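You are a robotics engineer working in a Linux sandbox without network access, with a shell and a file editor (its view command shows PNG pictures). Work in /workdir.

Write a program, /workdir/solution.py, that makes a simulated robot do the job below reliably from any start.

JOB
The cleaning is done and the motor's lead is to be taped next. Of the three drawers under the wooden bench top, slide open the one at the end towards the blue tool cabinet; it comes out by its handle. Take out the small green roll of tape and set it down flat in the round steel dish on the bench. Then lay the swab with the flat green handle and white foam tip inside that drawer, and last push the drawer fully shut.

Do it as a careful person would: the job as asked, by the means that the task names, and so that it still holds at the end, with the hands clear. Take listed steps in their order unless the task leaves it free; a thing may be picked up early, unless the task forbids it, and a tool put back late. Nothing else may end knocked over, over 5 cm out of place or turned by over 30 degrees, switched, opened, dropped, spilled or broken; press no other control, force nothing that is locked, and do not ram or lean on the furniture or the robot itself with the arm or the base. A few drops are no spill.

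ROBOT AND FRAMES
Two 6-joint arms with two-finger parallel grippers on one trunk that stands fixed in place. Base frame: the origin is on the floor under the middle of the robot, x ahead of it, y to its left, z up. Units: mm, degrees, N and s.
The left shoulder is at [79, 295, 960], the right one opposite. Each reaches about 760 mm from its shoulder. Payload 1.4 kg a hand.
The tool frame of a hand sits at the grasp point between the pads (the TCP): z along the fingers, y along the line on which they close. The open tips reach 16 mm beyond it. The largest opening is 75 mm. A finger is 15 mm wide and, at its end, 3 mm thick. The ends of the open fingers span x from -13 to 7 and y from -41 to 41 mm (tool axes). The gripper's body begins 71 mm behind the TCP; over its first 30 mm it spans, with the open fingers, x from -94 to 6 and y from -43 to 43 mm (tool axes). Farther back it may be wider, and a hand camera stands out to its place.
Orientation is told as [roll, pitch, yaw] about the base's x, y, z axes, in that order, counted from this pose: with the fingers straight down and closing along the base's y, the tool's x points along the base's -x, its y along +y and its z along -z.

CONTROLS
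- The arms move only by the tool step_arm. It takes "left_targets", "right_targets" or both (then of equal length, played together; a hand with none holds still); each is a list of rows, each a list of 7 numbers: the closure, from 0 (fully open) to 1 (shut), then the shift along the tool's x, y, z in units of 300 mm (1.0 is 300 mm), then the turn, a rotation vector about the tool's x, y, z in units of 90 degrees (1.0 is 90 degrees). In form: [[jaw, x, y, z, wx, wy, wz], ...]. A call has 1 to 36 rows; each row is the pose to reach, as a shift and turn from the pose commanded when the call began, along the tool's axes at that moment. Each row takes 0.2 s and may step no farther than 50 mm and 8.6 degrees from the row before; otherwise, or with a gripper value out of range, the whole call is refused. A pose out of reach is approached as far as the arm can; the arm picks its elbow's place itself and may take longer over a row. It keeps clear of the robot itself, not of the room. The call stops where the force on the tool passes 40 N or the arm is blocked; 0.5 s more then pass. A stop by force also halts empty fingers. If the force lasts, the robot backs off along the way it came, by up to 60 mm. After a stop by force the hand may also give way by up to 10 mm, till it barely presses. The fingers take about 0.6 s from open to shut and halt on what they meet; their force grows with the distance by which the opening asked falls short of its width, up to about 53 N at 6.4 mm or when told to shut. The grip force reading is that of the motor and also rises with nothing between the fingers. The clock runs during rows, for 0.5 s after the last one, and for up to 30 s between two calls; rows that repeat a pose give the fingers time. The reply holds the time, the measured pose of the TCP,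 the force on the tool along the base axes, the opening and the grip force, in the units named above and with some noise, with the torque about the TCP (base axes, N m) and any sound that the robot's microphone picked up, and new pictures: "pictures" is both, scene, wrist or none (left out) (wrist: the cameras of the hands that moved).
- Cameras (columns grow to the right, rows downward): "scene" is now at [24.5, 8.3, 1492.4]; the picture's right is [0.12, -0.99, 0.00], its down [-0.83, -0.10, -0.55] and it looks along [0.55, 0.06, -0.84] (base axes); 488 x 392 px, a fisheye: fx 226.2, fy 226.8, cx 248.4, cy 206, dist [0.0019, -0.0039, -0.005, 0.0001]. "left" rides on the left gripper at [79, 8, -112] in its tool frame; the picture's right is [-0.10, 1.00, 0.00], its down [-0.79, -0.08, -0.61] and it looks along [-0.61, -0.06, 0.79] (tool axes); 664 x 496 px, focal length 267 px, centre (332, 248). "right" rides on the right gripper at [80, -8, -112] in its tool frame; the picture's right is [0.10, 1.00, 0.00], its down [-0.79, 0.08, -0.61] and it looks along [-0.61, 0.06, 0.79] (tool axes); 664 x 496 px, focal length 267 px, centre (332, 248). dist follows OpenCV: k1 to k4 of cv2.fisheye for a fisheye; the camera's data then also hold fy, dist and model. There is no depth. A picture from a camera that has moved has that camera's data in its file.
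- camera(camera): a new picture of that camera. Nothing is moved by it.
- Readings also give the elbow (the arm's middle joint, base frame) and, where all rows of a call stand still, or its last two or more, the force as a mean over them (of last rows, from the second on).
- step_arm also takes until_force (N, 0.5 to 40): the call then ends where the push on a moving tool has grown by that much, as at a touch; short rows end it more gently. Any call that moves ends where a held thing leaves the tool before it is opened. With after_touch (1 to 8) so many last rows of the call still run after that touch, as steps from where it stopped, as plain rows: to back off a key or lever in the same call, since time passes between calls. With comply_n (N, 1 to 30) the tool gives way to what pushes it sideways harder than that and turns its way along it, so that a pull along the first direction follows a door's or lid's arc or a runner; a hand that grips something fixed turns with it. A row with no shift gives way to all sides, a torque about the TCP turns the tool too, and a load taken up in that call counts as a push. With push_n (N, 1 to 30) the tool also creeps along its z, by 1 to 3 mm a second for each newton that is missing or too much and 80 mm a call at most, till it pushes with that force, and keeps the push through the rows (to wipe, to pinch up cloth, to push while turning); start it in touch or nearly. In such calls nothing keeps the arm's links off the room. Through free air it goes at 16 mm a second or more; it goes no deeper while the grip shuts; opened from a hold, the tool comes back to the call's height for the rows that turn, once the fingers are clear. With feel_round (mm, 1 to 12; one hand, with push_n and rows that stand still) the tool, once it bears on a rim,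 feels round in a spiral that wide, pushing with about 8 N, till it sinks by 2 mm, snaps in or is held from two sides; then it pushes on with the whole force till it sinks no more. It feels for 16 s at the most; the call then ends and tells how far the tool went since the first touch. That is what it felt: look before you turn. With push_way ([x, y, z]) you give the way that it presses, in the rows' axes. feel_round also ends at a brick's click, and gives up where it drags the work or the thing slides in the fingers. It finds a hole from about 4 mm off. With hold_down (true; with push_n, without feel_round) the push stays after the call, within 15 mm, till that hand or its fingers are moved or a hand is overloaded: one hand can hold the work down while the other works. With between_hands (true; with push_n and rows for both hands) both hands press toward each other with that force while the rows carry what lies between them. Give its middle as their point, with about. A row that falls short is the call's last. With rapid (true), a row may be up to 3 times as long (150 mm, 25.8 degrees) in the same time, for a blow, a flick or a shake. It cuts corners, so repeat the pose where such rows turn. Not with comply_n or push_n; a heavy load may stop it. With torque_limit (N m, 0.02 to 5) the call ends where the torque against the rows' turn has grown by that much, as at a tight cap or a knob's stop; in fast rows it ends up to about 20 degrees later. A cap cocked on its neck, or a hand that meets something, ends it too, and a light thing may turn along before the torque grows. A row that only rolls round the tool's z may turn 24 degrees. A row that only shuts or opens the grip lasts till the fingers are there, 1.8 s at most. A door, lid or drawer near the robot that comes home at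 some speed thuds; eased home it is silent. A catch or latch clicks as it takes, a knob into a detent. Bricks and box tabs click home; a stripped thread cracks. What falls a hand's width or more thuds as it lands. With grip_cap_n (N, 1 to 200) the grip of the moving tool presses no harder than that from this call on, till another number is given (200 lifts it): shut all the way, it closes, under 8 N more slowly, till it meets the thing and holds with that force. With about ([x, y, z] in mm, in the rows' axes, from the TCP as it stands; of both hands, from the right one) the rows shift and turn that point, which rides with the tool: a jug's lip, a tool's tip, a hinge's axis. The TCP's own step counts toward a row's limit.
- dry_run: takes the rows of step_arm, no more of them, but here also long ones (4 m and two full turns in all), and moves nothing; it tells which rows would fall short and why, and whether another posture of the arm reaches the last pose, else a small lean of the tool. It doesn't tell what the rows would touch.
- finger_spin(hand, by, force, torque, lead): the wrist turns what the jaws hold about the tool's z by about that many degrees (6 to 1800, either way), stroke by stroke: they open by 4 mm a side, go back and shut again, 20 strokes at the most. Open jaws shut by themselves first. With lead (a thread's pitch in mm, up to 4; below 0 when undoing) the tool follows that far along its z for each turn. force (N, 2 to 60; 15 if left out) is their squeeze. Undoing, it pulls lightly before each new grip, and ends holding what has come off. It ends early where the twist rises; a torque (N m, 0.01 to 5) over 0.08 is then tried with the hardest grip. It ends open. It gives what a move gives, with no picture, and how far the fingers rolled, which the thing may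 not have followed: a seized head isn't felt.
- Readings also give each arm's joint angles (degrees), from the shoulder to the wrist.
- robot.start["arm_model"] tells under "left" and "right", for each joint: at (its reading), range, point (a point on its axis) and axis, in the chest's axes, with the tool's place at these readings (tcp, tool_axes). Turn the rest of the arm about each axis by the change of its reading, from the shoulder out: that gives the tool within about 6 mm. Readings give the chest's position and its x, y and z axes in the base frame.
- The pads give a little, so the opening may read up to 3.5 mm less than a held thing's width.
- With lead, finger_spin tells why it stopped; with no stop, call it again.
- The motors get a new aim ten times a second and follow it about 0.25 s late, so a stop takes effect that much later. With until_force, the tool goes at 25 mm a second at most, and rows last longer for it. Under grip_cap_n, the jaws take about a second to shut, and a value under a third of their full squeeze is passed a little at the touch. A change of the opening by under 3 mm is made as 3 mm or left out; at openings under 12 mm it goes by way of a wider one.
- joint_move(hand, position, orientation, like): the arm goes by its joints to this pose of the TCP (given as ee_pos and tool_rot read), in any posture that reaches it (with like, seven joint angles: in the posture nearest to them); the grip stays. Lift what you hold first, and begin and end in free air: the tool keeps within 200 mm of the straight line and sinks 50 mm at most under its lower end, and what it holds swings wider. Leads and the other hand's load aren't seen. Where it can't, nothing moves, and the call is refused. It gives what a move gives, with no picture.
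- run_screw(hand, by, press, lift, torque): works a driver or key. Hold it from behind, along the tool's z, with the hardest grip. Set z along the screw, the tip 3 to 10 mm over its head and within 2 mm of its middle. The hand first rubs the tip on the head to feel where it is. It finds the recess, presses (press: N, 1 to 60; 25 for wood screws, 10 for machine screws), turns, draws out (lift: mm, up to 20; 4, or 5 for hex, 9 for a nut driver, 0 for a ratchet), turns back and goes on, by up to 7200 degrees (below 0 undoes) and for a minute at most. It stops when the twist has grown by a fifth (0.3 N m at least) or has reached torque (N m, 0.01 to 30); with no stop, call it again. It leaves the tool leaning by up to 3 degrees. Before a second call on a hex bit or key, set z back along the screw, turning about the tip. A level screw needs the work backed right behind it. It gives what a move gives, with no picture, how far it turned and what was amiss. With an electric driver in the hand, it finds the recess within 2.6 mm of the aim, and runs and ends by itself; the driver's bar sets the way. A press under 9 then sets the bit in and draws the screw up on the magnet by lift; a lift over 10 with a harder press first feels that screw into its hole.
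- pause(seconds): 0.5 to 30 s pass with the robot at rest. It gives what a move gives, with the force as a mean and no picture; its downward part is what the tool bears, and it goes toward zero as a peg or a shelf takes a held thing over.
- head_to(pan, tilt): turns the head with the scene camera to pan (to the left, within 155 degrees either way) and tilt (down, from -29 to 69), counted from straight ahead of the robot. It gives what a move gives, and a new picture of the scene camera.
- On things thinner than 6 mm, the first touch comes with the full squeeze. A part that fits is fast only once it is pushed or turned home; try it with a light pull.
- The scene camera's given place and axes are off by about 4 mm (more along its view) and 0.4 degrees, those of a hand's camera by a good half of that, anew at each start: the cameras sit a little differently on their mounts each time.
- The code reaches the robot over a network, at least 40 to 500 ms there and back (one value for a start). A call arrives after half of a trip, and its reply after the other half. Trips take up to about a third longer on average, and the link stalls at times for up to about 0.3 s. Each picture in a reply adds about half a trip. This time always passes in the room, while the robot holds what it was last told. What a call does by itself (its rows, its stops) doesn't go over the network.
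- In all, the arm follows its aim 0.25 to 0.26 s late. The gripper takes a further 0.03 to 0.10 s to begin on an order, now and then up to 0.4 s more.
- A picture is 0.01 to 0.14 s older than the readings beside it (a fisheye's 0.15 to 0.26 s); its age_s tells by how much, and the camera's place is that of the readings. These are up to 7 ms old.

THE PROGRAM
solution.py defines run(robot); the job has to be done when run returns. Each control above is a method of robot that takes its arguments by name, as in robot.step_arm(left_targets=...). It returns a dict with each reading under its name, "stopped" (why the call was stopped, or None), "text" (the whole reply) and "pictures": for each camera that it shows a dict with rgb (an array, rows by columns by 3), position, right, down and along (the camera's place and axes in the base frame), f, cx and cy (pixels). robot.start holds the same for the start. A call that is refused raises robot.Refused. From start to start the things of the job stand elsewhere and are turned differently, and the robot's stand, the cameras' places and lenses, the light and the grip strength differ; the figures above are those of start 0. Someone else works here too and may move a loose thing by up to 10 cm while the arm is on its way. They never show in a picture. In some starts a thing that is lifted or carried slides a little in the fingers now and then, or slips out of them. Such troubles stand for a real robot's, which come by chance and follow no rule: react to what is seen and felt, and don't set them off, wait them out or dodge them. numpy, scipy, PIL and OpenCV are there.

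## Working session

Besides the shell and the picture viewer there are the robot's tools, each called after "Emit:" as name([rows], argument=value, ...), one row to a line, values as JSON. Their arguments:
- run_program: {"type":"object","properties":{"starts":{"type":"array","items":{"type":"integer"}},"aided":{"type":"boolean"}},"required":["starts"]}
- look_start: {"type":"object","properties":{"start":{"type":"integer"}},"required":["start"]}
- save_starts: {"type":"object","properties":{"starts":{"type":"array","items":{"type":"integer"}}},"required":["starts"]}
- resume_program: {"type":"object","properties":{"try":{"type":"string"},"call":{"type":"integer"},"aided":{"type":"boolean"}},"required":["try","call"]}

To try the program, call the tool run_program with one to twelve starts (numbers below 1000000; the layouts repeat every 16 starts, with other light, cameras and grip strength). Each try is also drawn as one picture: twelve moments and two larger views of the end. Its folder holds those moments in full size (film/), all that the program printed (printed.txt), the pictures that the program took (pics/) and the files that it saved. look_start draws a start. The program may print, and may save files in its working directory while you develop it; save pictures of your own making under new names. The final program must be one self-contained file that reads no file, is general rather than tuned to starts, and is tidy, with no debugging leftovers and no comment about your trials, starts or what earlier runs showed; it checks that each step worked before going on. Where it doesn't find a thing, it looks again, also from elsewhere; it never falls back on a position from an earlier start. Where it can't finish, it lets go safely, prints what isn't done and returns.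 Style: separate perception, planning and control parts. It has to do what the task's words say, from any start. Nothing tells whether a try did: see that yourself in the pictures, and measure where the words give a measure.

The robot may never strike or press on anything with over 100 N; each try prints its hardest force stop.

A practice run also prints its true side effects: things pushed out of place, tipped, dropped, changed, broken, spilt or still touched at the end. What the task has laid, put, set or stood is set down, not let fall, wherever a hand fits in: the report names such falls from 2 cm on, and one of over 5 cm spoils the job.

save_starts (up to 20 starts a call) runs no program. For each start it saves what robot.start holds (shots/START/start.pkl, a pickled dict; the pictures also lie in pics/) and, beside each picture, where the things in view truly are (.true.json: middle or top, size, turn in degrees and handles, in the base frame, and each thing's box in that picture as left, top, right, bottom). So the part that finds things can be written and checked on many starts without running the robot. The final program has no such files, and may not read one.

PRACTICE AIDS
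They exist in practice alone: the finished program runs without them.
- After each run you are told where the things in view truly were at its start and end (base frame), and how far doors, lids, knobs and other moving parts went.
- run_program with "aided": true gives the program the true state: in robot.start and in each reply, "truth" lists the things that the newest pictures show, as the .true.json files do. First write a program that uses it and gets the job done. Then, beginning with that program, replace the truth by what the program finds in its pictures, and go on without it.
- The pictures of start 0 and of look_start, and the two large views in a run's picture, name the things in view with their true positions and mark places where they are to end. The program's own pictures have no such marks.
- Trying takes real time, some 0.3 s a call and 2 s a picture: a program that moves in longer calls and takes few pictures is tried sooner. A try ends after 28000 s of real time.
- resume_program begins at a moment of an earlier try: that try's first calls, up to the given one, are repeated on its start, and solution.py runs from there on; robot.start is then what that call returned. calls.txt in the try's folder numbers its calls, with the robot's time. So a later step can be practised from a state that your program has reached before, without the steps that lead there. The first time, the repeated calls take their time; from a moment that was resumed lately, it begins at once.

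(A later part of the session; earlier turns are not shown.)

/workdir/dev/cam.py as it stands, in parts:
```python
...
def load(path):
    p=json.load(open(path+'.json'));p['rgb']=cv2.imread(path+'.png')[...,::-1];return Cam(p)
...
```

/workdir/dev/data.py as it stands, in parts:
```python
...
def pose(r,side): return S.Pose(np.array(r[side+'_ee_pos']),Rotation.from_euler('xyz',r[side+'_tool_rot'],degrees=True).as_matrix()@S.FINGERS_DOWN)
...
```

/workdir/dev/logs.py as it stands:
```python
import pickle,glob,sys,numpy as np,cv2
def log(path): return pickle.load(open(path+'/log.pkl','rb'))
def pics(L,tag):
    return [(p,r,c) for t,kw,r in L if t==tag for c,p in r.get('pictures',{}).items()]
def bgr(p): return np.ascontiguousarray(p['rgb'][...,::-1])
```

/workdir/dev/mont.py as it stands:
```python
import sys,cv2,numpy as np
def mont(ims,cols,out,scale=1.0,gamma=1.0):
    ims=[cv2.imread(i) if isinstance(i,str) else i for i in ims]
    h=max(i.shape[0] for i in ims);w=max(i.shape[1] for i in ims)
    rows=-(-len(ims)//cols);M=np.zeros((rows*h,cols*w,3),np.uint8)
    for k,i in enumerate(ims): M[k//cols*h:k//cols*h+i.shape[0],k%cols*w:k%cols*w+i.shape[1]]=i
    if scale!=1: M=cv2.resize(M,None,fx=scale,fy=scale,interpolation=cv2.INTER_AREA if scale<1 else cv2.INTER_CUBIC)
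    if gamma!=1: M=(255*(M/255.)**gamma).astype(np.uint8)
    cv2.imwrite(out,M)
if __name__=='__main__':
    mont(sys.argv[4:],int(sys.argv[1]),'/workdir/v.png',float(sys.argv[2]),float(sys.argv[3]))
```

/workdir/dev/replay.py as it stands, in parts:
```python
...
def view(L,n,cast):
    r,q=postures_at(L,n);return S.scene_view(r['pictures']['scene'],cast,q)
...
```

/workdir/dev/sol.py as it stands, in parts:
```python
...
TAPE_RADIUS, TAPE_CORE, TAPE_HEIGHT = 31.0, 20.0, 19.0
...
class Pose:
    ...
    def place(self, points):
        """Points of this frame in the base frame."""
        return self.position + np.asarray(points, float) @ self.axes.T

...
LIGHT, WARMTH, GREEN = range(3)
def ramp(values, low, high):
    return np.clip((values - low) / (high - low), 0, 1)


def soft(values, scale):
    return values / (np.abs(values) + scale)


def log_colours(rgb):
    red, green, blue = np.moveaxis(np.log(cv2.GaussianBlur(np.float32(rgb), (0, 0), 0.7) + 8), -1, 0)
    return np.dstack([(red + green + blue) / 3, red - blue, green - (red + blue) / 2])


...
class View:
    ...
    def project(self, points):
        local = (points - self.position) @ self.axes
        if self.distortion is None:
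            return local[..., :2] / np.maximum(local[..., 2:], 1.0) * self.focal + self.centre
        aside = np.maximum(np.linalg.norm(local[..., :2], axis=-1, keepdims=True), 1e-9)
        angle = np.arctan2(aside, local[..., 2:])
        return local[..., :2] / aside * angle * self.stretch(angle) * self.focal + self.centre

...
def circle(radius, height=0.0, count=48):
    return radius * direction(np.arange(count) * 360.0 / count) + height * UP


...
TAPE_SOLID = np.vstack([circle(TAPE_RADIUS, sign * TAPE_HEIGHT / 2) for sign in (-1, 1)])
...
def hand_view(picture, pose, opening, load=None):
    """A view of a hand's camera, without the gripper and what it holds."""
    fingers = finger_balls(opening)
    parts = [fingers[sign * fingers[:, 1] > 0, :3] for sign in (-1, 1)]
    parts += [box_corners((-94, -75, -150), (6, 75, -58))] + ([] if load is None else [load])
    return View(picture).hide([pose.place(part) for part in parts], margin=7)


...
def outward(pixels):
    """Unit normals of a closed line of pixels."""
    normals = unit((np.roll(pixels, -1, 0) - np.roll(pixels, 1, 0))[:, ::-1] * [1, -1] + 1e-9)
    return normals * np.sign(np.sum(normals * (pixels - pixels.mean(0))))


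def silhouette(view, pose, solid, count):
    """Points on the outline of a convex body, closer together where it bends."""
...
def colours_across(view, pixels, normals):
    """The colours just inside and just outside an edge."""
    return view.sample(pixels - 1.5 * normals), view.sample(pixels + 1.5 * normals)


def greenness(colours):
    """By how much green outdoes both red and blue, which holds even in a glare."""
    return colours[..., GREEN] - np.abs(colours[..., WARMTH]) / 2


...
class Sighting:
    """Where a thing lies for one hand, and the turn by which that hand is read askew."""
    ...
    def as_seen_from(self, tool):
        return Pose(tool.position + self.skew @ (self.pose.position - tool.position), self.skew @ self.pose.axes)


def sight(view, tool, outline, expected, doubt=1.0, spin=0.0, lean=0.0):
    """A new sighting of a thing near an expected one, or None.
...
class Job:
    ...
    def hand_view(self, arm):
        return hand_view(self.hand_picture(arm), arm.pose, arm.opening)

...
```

View /workdir/v.png

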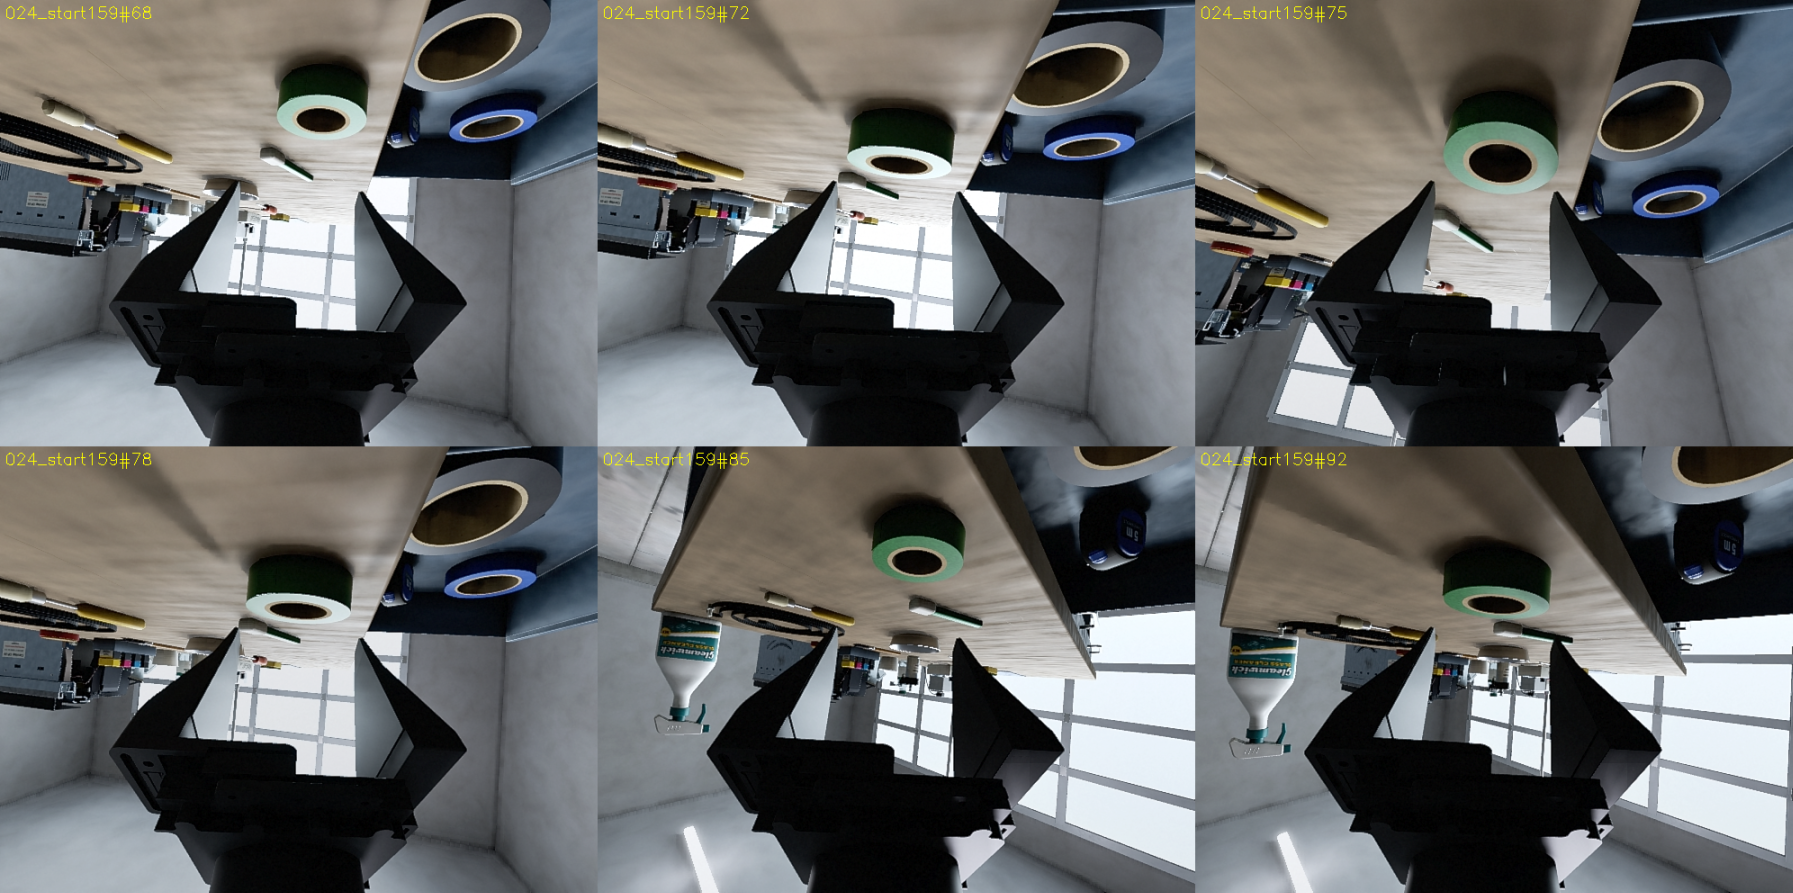

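```bash
cd /workdir/dev; ls -t | head -40; cat data.py; grep -l "tape_outline" *.py; for r in ../runs/02[24]_*; do grep -h "fit tape_outline" $r/dbg.txt | awk '{print $4}'; done | sort -n | head -30 | tr '\n' ' '
```

```text
sol.py
probe_pitch.py
t32.py
t31.py
t30.py
t29.py
t28.py
t27.py
t26.py
t25.py
t24.py
t23.py
t22.py
t21.py
t20.py
t19.py
t18.py
t17.py
t15.py
t16.py
t12c.py
t12b.py
uv.pkl
sim.py
t14.py
t13.py
t12.py
t11.py
replay.py
t10.py
t7b.py
t7.py
spy.py
p10.py
ed.py
p9.py
x4.py
p8.py
p6.py
p4.py
import sys;sys.path.insert(0,'/workdir/dev')
import glob,numpy as np,cv2
from logs import *
from mont import mont
import sol as S
from scipy.spatial.transform import Rotation
np.set_printoptions(precision=1,suppress=True,linewidth=200)
def runs(pat='00[58]'): return sorted(glob.glob(f'/workdir/runs/{pat}_start*'),key=lambda d:int(d.split('start')[-1]))
def truth_at(L,i):
    th={}
    for t,kw,r in L[:i+1]:
        for x in r.get('truth',[]) or []: th[x['name']]=x
    return th
def shots(L,tag):
    """(picture, truth so far, last readings)"""
    out=[];last=L[0][2]
    for i,(t,kw,r) in enumerate(L):
        if 'left_ee_pos' in r: last=r
        if t==tag:
            for c,p in r.get('pictures',{}).items(): out.append((p,truth_at(L,i),last,c))
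    return out
def pose(r,side): return S.Pose(np.array(r[side+'_ee_pos']),Rotation.from_euler('xyz',r[side+'_tool_rot'],degrees=True).as_matrix()@S.FINGERS_DOWN)
def bench_of(th):
    d=th['right bench drawer'];h=np.array(d['handles'][0]);a=np.array(d['axis']);a/=np.linalg.norm(a);h=h-a*d['now'];h[2]=0
    return S.Bench(h,float(S.heading_of(-a)))
newfit.py
p2.py
p6.py
sol.py
0.36 0.37 0.39 0.41 0.41 0.44 0.45 0.48 0.48 0.48 0.59 0.6 0.62 0.63 0.65 0.65 0.66 0.66 0.67 0.68 0.68 0.69 0.71 0.72 0.72 0.72 0.72 0.73 0.73 0.73 
```

```bash
cd /workdir/dev; cat replay.py; cat logs.py; sed -n 1,60p t32.py; ls -d ../runs/0{16,17,18,19,20,21,22,24}_* | wc -l
```

```text
"""rebuild the Job's state from a logged run: replay(run, n) -> job after locate on head picture n"""
from data import *
import re
class Fake:
    Refused=RuntimeError
    def __init__(s,L): s.start=L[0][2]
def postures_at(L,n):
    r=[r for t,kw,r in L if kw.get('n')==n][0]
    out={}
    for sd in S.SIDES:
        a=S.Arm(Fake(L),sd);a.reply=r;out[sd]=a.posture
    return r,out
def heads(L): return [kw['n'] for t,kw,r in L if t=='head_to']
def survey(L):
    ns=heads(L)[:3];pics=[postures_at(L,n)[0]['pictures']['scene'] for n in ns];cast=S.colour_cast(pics)
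    views=[S.scene_view(p,cast,postures_at(L,n)[1]) for p,n in zip(pics,ns)]
    b=S.find_bench(views);b=S.sharpen_bench(views,S.bench_towards(b,S.find_cabinet(views,b)));return cast,b
def believed_opened(L,b):
    calls=[(kw,r) for t,kw,r in L if t=='step_arm']
    i=[k for k,(kw,r) in enumerate(calls) if 'grip_cap_n' in kw][:2]
    sd='left' if 'left_targets' in calls[i[0]][0] else 'right'
    j=i[1]-2
    return (np.array(calls[i[0]][1][sd+'_ee_pos'])-calls[j][1][sd+'_ee_pos'])@b.inward,sd
def view(L,n,cast):
    r,q=postures_at(L,n);return S.scene_view(r['pictures']['scene'],cast,q)
def world(L,n,cast,b,opened,thing):
    v=view(L,n,cast);dish=S.find_dish([v],b).position
    pose=S.find_thing(thing,v,b,opened,[dish] if thing is S.SWAB else [])
    pose=[p for p in pose if thing is S.SWAB or p.position[2]<760 or b.to_bench(p.position)[0]>-600][0]
    patches=(S.bench_clutter([v],b).without([dish],S.DISH_RADIUS+36.),*S.drawer_clutter([v],b,opened))
    cl=tuple(p.without(pose.place(thing.balls[:,:3]),26.) for p in patches)
    return S.World(S.PARKED,b,opened,cl,dish),pose
import pickle,glob,sys,numpy as np,cv2
def log(path): return pickle.load(open(path+'/log.pkl','rb'))
def pics(L,tag):
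    return [(p,r,c) for t,kw,r in L if t==tag for c,p in r.get('pictures',{}).items()]
def bgr(p): return np.ascontiguousarray(p['rgb'][...,::-1])
from data import *
from sol import *
import pickle,os
np.set_printoptions(precision=0,suppress=True,linewidth=200)
for d in sorted(glob.glob('/workdir/runs/02[0-9]_start*')+glob.glob('/workdir/runs/01[6789]_start*')):
    if not os.path.exists(d+'/joints.pkl'): continue
    J=pickle.load(open(d+'/joints.pkl','rb'));G=[pose_at(x[1],x[4]).gap(pose_at(x[1],x[5])) for x in J]
    out=[]
    for i,(x,g) in enumerate(zip(J,G)):
        if not x[6] and (g[0]>33 or g[1]>8):
            nx=[f'{h[0]:.0f}/{h[1]:.0f}'+('S' if y[6] else '') for y,h in list(zip(J,G))[i+1:] if y[1]==x[1]][:3]
            out.append(f'   #{x[0]} {x[1][0]} n{x[8]} {g[0]:.0f}/{g[1]:.0f} c-q{x[5]-x[4]} q{x[4]} -> {nx}')
    if out: print(d[-12:]);print('\n'.join(out[:7]))
70
```

```bash
cd /workdir/dev; cat > t33.py <<'EOF'
"""collect hand pictures of the tape / of other things"""
from data import *
import pickle,os
out=[]
for d in sorted(glob.glob('/workdir/runs/02[24]_start*')+glob.glob('/workdir/runs/01[6789]_start*')):
    if not os.path.exists(d+'/log.pkl'): continue
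    L=log(d);last=L[0][2];th={}
    for t,kw,r in L:
        if 'left_ee_pos' in r: last=r
        for x in r.get('truth',[]) or []: th[x['name']]=x
        if t!='camera': continue
        sd=kw['camera'];p=r['pictures'][sd];tool=pose(last,sd);o=last[sd+'_opening']
        tp=th.get('insulating tape');sw=th.get('foam swab');di=th.get('steel parts dish')
        if tp is None: continue
        c=np.array(tp['centre'],float)
        if o>64 and np.linalg.norm(c-tool.position)<190 and c[2]<830 and (tp.get('tilt') or 0)<4:
            kind='dish' if np.hypot(*(c-di['centre'])[:2])<40 else 'tape'
            out.append((d[-12:],kw['n'],kind,p,tool,o,c))
        elif 38<o<50 and sw and np.linalg.norm(np.array(sw['centre'])-tool.position)<150:
            out.append((d[-12:],kw['n'],'none',p,tool,o,np.array(sw['centre'],float)+[0,0,3]))
pickle.dump(out,open('/tmp/tapes.pkl','wb'))
from collections import Counter;print(Counter(x[2] for x in out))
for x in out:
    if x[0].endswith('159') and x[0].startswith('024') and x[1] in(68,72,78):
        v=S.hand_view(x[3],x[4],x[5])
        print(x[1]);px={68:[(320,115),(390,135),(300,150),(350,172),(350,85)],72:[(300,170),(375,175),(255,175),(330,205),(330,135)],78:[(295,175),(370,180),(250,180),(330,200),(330,135)]}[x[1]]
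        for a,b in px: print('  ',(a,b),x[3]['rgb'][b,a],np.round(S.log_colours(x[3]['rgb'])[b,a]*100))
EOF
OMP_NUM_THREADS=1 python3 t33.py
```

```text
Counter({'tape': 293, 'none': 117, 'dish': 70})
68
   (320, 115) [150 192 174] [519. -14.  17.]
   (390, 135) [194 217 210] [536.  -7.   7.]
   (300, 150) [152 144 132] [502.  13.   1.]
   (350, 172) [175 171 163] [519.   6.   1.]
   (350, 85) [2 9 1] [247.  11.  57.]
72
   (300, 170) [197 223 218] [539. -10.   7.]
   (375, 175) [226 244 245] [551.  -7.   3.]
   (255, 175) [165 157 148] [510.  10.   1.]
   (330, 205) [173 168 162] [518.   6.   1.]
   (330, 135) [ 4 10  3] [253.   9.  47.]
78
   (295, 175) [187 201 194] [526.  -3.   5.]
   (370, 180) [200 215 217] [539.  -8.   3.]
   (250, 180) [154 149 142] [506.   8.   1.]
   (330, 200) [171 168 164] [514.   4.   0.]
   (330, 135) [4 8 4] [249.   4.  34.]
```

```bash
cd /workdir/dev; cat > t34.py <<'EOF'
from data import *
from sol import *
import pickle,multiprocessing as mp
D=pickle.load(open('/tmp/tapes.pkl','rb'))
def new_outline(view, pose):
    rings = [circle(TAPE_RADIUS, TAPE_HEIGHT / 2), circle(TAPE_CORE, TAPE_HEIGHT / 2, 24)]
    wall, wall_normals = silhouette(view, pose, TAPE_SOLID, 48)
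    low = wall[:, 2] < TAPE_HEIGHT / 2 - 1
    normals = np.vstack([sign * outward(view.project(pose.place(ring)))
                         for ring, sign in zip(rings, (1, -1))] + [wall_normals[low]])
    def likeness(pixels):
        inner, outer = colours_across(view, pixels, normals)
        step, glare = inner - outer, ramp(inner[..., LIGHT], 5.1, 5.3)
        darker_wall = 0.5 * step[..., LIGHT] * ramp(outer[..., GREEN], 0.02, 0.12)
        contrast = np.max([greenness(inner) - greenness(outer), darker_wall, -glare * step[..., WARMTH]], 0)
        return soft(contrast, 0.15) * ramp(inner[..., GREEN] + 0.04 * glare, 0.02, 0.1)
    return np.vstack(rings + [wall[low]]), normals, likeness
def one(i):
    d,n,kind,p,tool,o,c=D[i];rng=np.random.default_rng(i);v=hand_view(p,tool,o);res=[]
    e=Sighting(Pose(c+rng.normal(size=3)*[5,5,0],np.eye(3)))
    for ol in (tape_outline,new_outline):
        got=[];S.dbg=lambda *a:got.append(a)
        s=sight(v,tool,ol,e,1.0,0.0,0.0)
        res.append((got[-1][2],got[-1][3],None if s is None else s.as_seen_from(tool).position))
    return res
if __name__=='__main__':
    R=mp.Pool(2).map(one,range(len(D)))
    for kind in ('tape','dish','none'):
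        I=[i for i in range(len(D)) if D[i][2]==kind]
        for k in (0,1):
            a=np.array([R[i][k][1] for i in I]);print(kind,k,'n',len(I),'ok',(a>.5).sum(),'pct',np.round(100*np.percentile(a,[0,2,5,25,50,95,100])))
        for i in I:
            a,b=R[i]
            if (a[2] is None)!=(b[2] is None) or (a[2] is not None and np.linalg.norm(a[2]-b[2])>2) or (kind!='none' and b[1]<.6): print('   ',D[i][:2],round(a[1],2),round(b[1],2),None if a[2] is None else a[2]-D[i][6],None if b[2] is None else b[2]-D[i][6])
EOF
time OMP_NUM_THREADS=1 python3 t34.py
```

```text
Still running in the background as job /tmp/bash_jobs.1000/e1af9e3d327d (pid 10712).
```

```bash
ps aux --sort=-%cpu | head -5; cat /tmp/bash_jobs.1000/e1af9e3d327d/stdout /tmp/bash_jobs.1000/e1af9e3d327d/stderr; free -m; ls -la /tmp/tapes.pkl
```

```text
USER       PID %CPU %MEM    VSZ   RSS TTY      STAT START   TIME COMMAND
root     10059  1.1  0.0      0     0 ?        R    17:39   0:34 [kdamond.0]
               total        used        free      shared  buff/cache   available
Mem:            3984        1029        2917          13         265        2955
Swap:              0           0           0
-rw-r--r-- 1 agent agent 474564847 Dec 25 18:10 /tmp/tapes.pkl
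```

```bash
cat /tmp/bash_jobs.1000/e1af9e3d327d/stdout /tmp/bash_jobs.1000/e1af9e3d327d/stderr
```

```text
tape 0 n 293 ok 262 pct [  0.  11.  16.  81.  89.  99. 100.]
tape 1 n 293 ok 268 pct [  0.  11.  15.  82.  89.  99. 100.]
    ('/016_start71', 74) 0.34 0.34 None None
    ('/016_start71', 83) 0.3 0.3 None None
    ('/016_start71', 112) 0.34 0.34 None None
    ('/016_start71', 139) 0.35 0.35 None None
    ('/016_start71', 168) 0.31 0.31 None None
    ('/016_start71', 194) 0.32 0.32 None None
    ('/016_start71', 222) 0.35 0.35 None None
    ('/017_start72', 66) 0.51 0.67 [-4.   3.7  9. ] [-6.8  0.8 11.5]
    ('/017_start72', 69) 0.48 0.77 None [-8.4 -3.4 10.8]
    ('/017_start72', 79) 0.66 0.8 [-1.9  3.5 11.9] [-3.9  3.4 12.7]
    ('/017_start87', 129) 0.13 0.11 None None
    ('/017_start87', 152) 0.14 0.1 None None
    ('/017_start87', 195) 0.12 0.12 None None
    ('018_start103', 28) 0.11 0.11 None None
    ('018_start119', 33) 0.08 0.0 None None
    ('019_start103', 27) 0.16 0.16 None None
    ('019_start119', 34) 0.14 0.14 None None
    ('019_start119', 49) 0.12 0.11 None None
    ('019_start119', 55) 0.11 0.11 None None
    ('019_start119', 107) 0.12 0.12 None None
    ('019_start119', 154) 0.11 0.11 None None
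    ('019_start119', 201) 0.1 0.1 None None
    ('019_start135', 33) 0.0 0.0 None None
    ('019_start151', 30) 0.36 0.36 None None
    ('022_start119', 32) 0.13 0.13 None None
    ('022_start133', 97) 0.17 0.17 None None
    ('022_start143', 64) 0.45 0.89 None [ 1.7 10.2  6.8]
    ('022_start167', 34) 0.1 0.1 None None
    ('024_start119', 35) 0.11 0.11 None None
    ('024_start152', 67) 0.5 0.79 None [-6.3 -1.3 10.5]
    ('024_start152', 74) 0.43 0.73 None [-5.5 -5.  10.8]
    ('024_start159', 72) 0.47 0.68 None [1.7 6.3 3.1]
    ('024_start159', 78) 0.35 0.67 None [2.3 5.4 4.2]
dish 0 n 70 ok 70 pct [62. 63. 65. 72. 78. 90. 91.]
dish 1 n 70 ok 70 pct [62. 63. 66. 72. 77. 90. 91.]
none 0 n 117 ok 0 pct [ 0.  0.  0. 15. 18. 28. 34.]
none 1 n 117 ok 0 pct [ 0.  0.  0. 16. 18. 27. 33.]

real	21m0.066s
user	35m37.708s
sys	4m44.811s
```

```bash
cd /workdir; rm -f /tmp/tapes.pkl; cp -r src /tmp/src_v17; cat dev/ed.py; cat src/*.py | grep -v '^\s*dbg(' | awk '{l=length($0); if(l>100)a++; if(l>105)b++; if(l>110)c++; if (l>115) d++} END{print NR,a,b,c,d}'; grep -nE '^.{109,}$' src/*.py | grep -v 'dbg(' ; python3 -m pyflakes --version; python3 -m pycodestyle --version
```

```text
def sub(path, a, b):
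    s=open(path).read(); assert s.count(a)==1,(path,a,s.count(a)); open(path,'w').write(s.replace(a,b))
B,P,N,C,J=['/workdir/src/'+n for n in ('10_base.py','20_perception.py','30_plan.py','50_control.py','60_job.py')]
2320 106 46 17 5
src/20_perception.py:180:    return lambda u, v: annulus(inner, outer)(u, v) & (np.abs(wrap(np.degrees(np.arctan2(v, u)) - angle)) < 45)
src/20_perception.py:433:            Clutter(top, ndimage.binary_opening(tidy(odd & ~roll), iterations=3), DRAWER_FLOOR + DRAWER_CLUTTER_HEIGHT))
src/20_perception.py:556:    edges = [(np.multiply(middle, [1, sign, 1]), np.multiply(half, [1, sign, 1]), [0, sign * outside, 0], 16)
src/20_perception.py:575:    for values in np.random.default_rng(0).normal(size=(48, FREEDOMS)) * np.linspace(0, 1, 48)[:, None]**0.25:
src/20_perception.py:584:        values, max_nfev=5).x for _, values, points, pixels in sorted(matches, key=lambda match: -match[0])[:4]]
src/20_perception.py:637:        return Pose(tool.position + self.skew @ (self.pose.position - tool.position), self.skew @ self.pose.axes)
src/20_perception.py:659:    return Sighting(Pose(tool.position + skew.T @ (found.position - tool.position), skew.T @ found.axes), skew)
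src/20_perception.py:729:    TAPE_HEIGHT / 2, 2 * TAPE_RADIUS, 2 * TAPE_RADIUS, FULL_OPENING, np.array([-2.0, 0.0, 9.0]), -30.0, 30.0, True)
src/30_plan.py:189:            corners = bounded([start, *(bounded(posture_for(self.side, pose), 32.0) for pose in raised), goal])
src/30_plan.py:407:                cost[live] += (tightness(arm, 26.0) + tightness(fingers + 3.0, 26.0 if self.marks is None else 13.0)
src/30_plan.py:458:                    heading_of(pose.axes[:, 0]) + askew + about, 0.02 * askew**2 + 0.4 * np.abs(along) + 30.0 * (along > 20))
src/30_plan.py:502:    """Free places in sight on the bench top, near each arm and near both; for the tape also in the drawer."""
src/30_plan.py:543:        rests = Stations(self.world, self.thing, np.repeat(places, count, 0), np.tile(HEADINGS, len(places)))
src/30_plan.py:546:            taking = (rests.cost + self.costs_in_hand()[:, None]).min((0, 2)).reshape(len(places), alike, -1)
src/30_plan.py:565:        return self.settle(lambda: min((stations.cheapest(surcharge + onward) for stations, onward in self.ends),
src/30_plan.py:576:        other = abs(goal - world.opened) > 10.0 and Itinerary(world.with_drawer_at(goal), thing).taking(moved)
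src/30_plan.py:599:    positions = station.tool.position + station.hover - np.outer(back, direction(heading)) + np.outer(up, UP)
src/50_control.py:95:        """Goes slowly towards a goal, as far as it reaches; tells whether that much more force stopped it."""
src/50_control.py:120:        """In free air, tells the arm a pose outright if its command is in doubt, as when it is far off it."""
src/50_control.py:143:            if np.hypot(*miss[:2]) < within and abs(miss[2]) < height_within and self.pose.gap(goal)[1] < 2.5:
src/50_control.py:148:        """Goes down to a goal, step by step once it is near, and a little beyond, until the hand is held up.
src/60_job.py:8:SEEN_GAP, FELT_GAP = 2.5, 7.0   # the most that a shut drawer may seem to stand out, unless or if it was felt to shut
src/60_job.py:120:                self.decoys = [pose.position for pose in find_likenesses(TAPE, views, self.bench, strictness=0.6)]
src/60_job.py:154:            found += find_thing(thing, view, self.bench, self.opened, self.decoys if thing is TAPE else [self.dish])
src/60_job.py:202:        """Takes the drawer by its handle to the stroke's goal and lets go; tells whether it was felt to shut.
src/60_job.py:365:        hold = lying.relative_to(Pose(station.place - station.tool.axes @ (offset * [1, 0, 1]), station.tool.axes))
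src/60_job.py:388:        arm.reach(within_reach(arm.side, aim.shifted(STRAIGHT_RISE * UP), 10.0), within=4.0, height_within=8.0)
src/60_job.py:421:            dish = dish or find_dish([self.head_view(self.head_picture(heading_of(self.dish), 50))], self.bench)
src/60_job.py:432:            return setting_pose(station, TAPE, self.grip.hold, seen.pose.position - self.dish, seen.skew, slack)
python3.13: No module named pyflakes
python3.13: No module named pycodestyle
```

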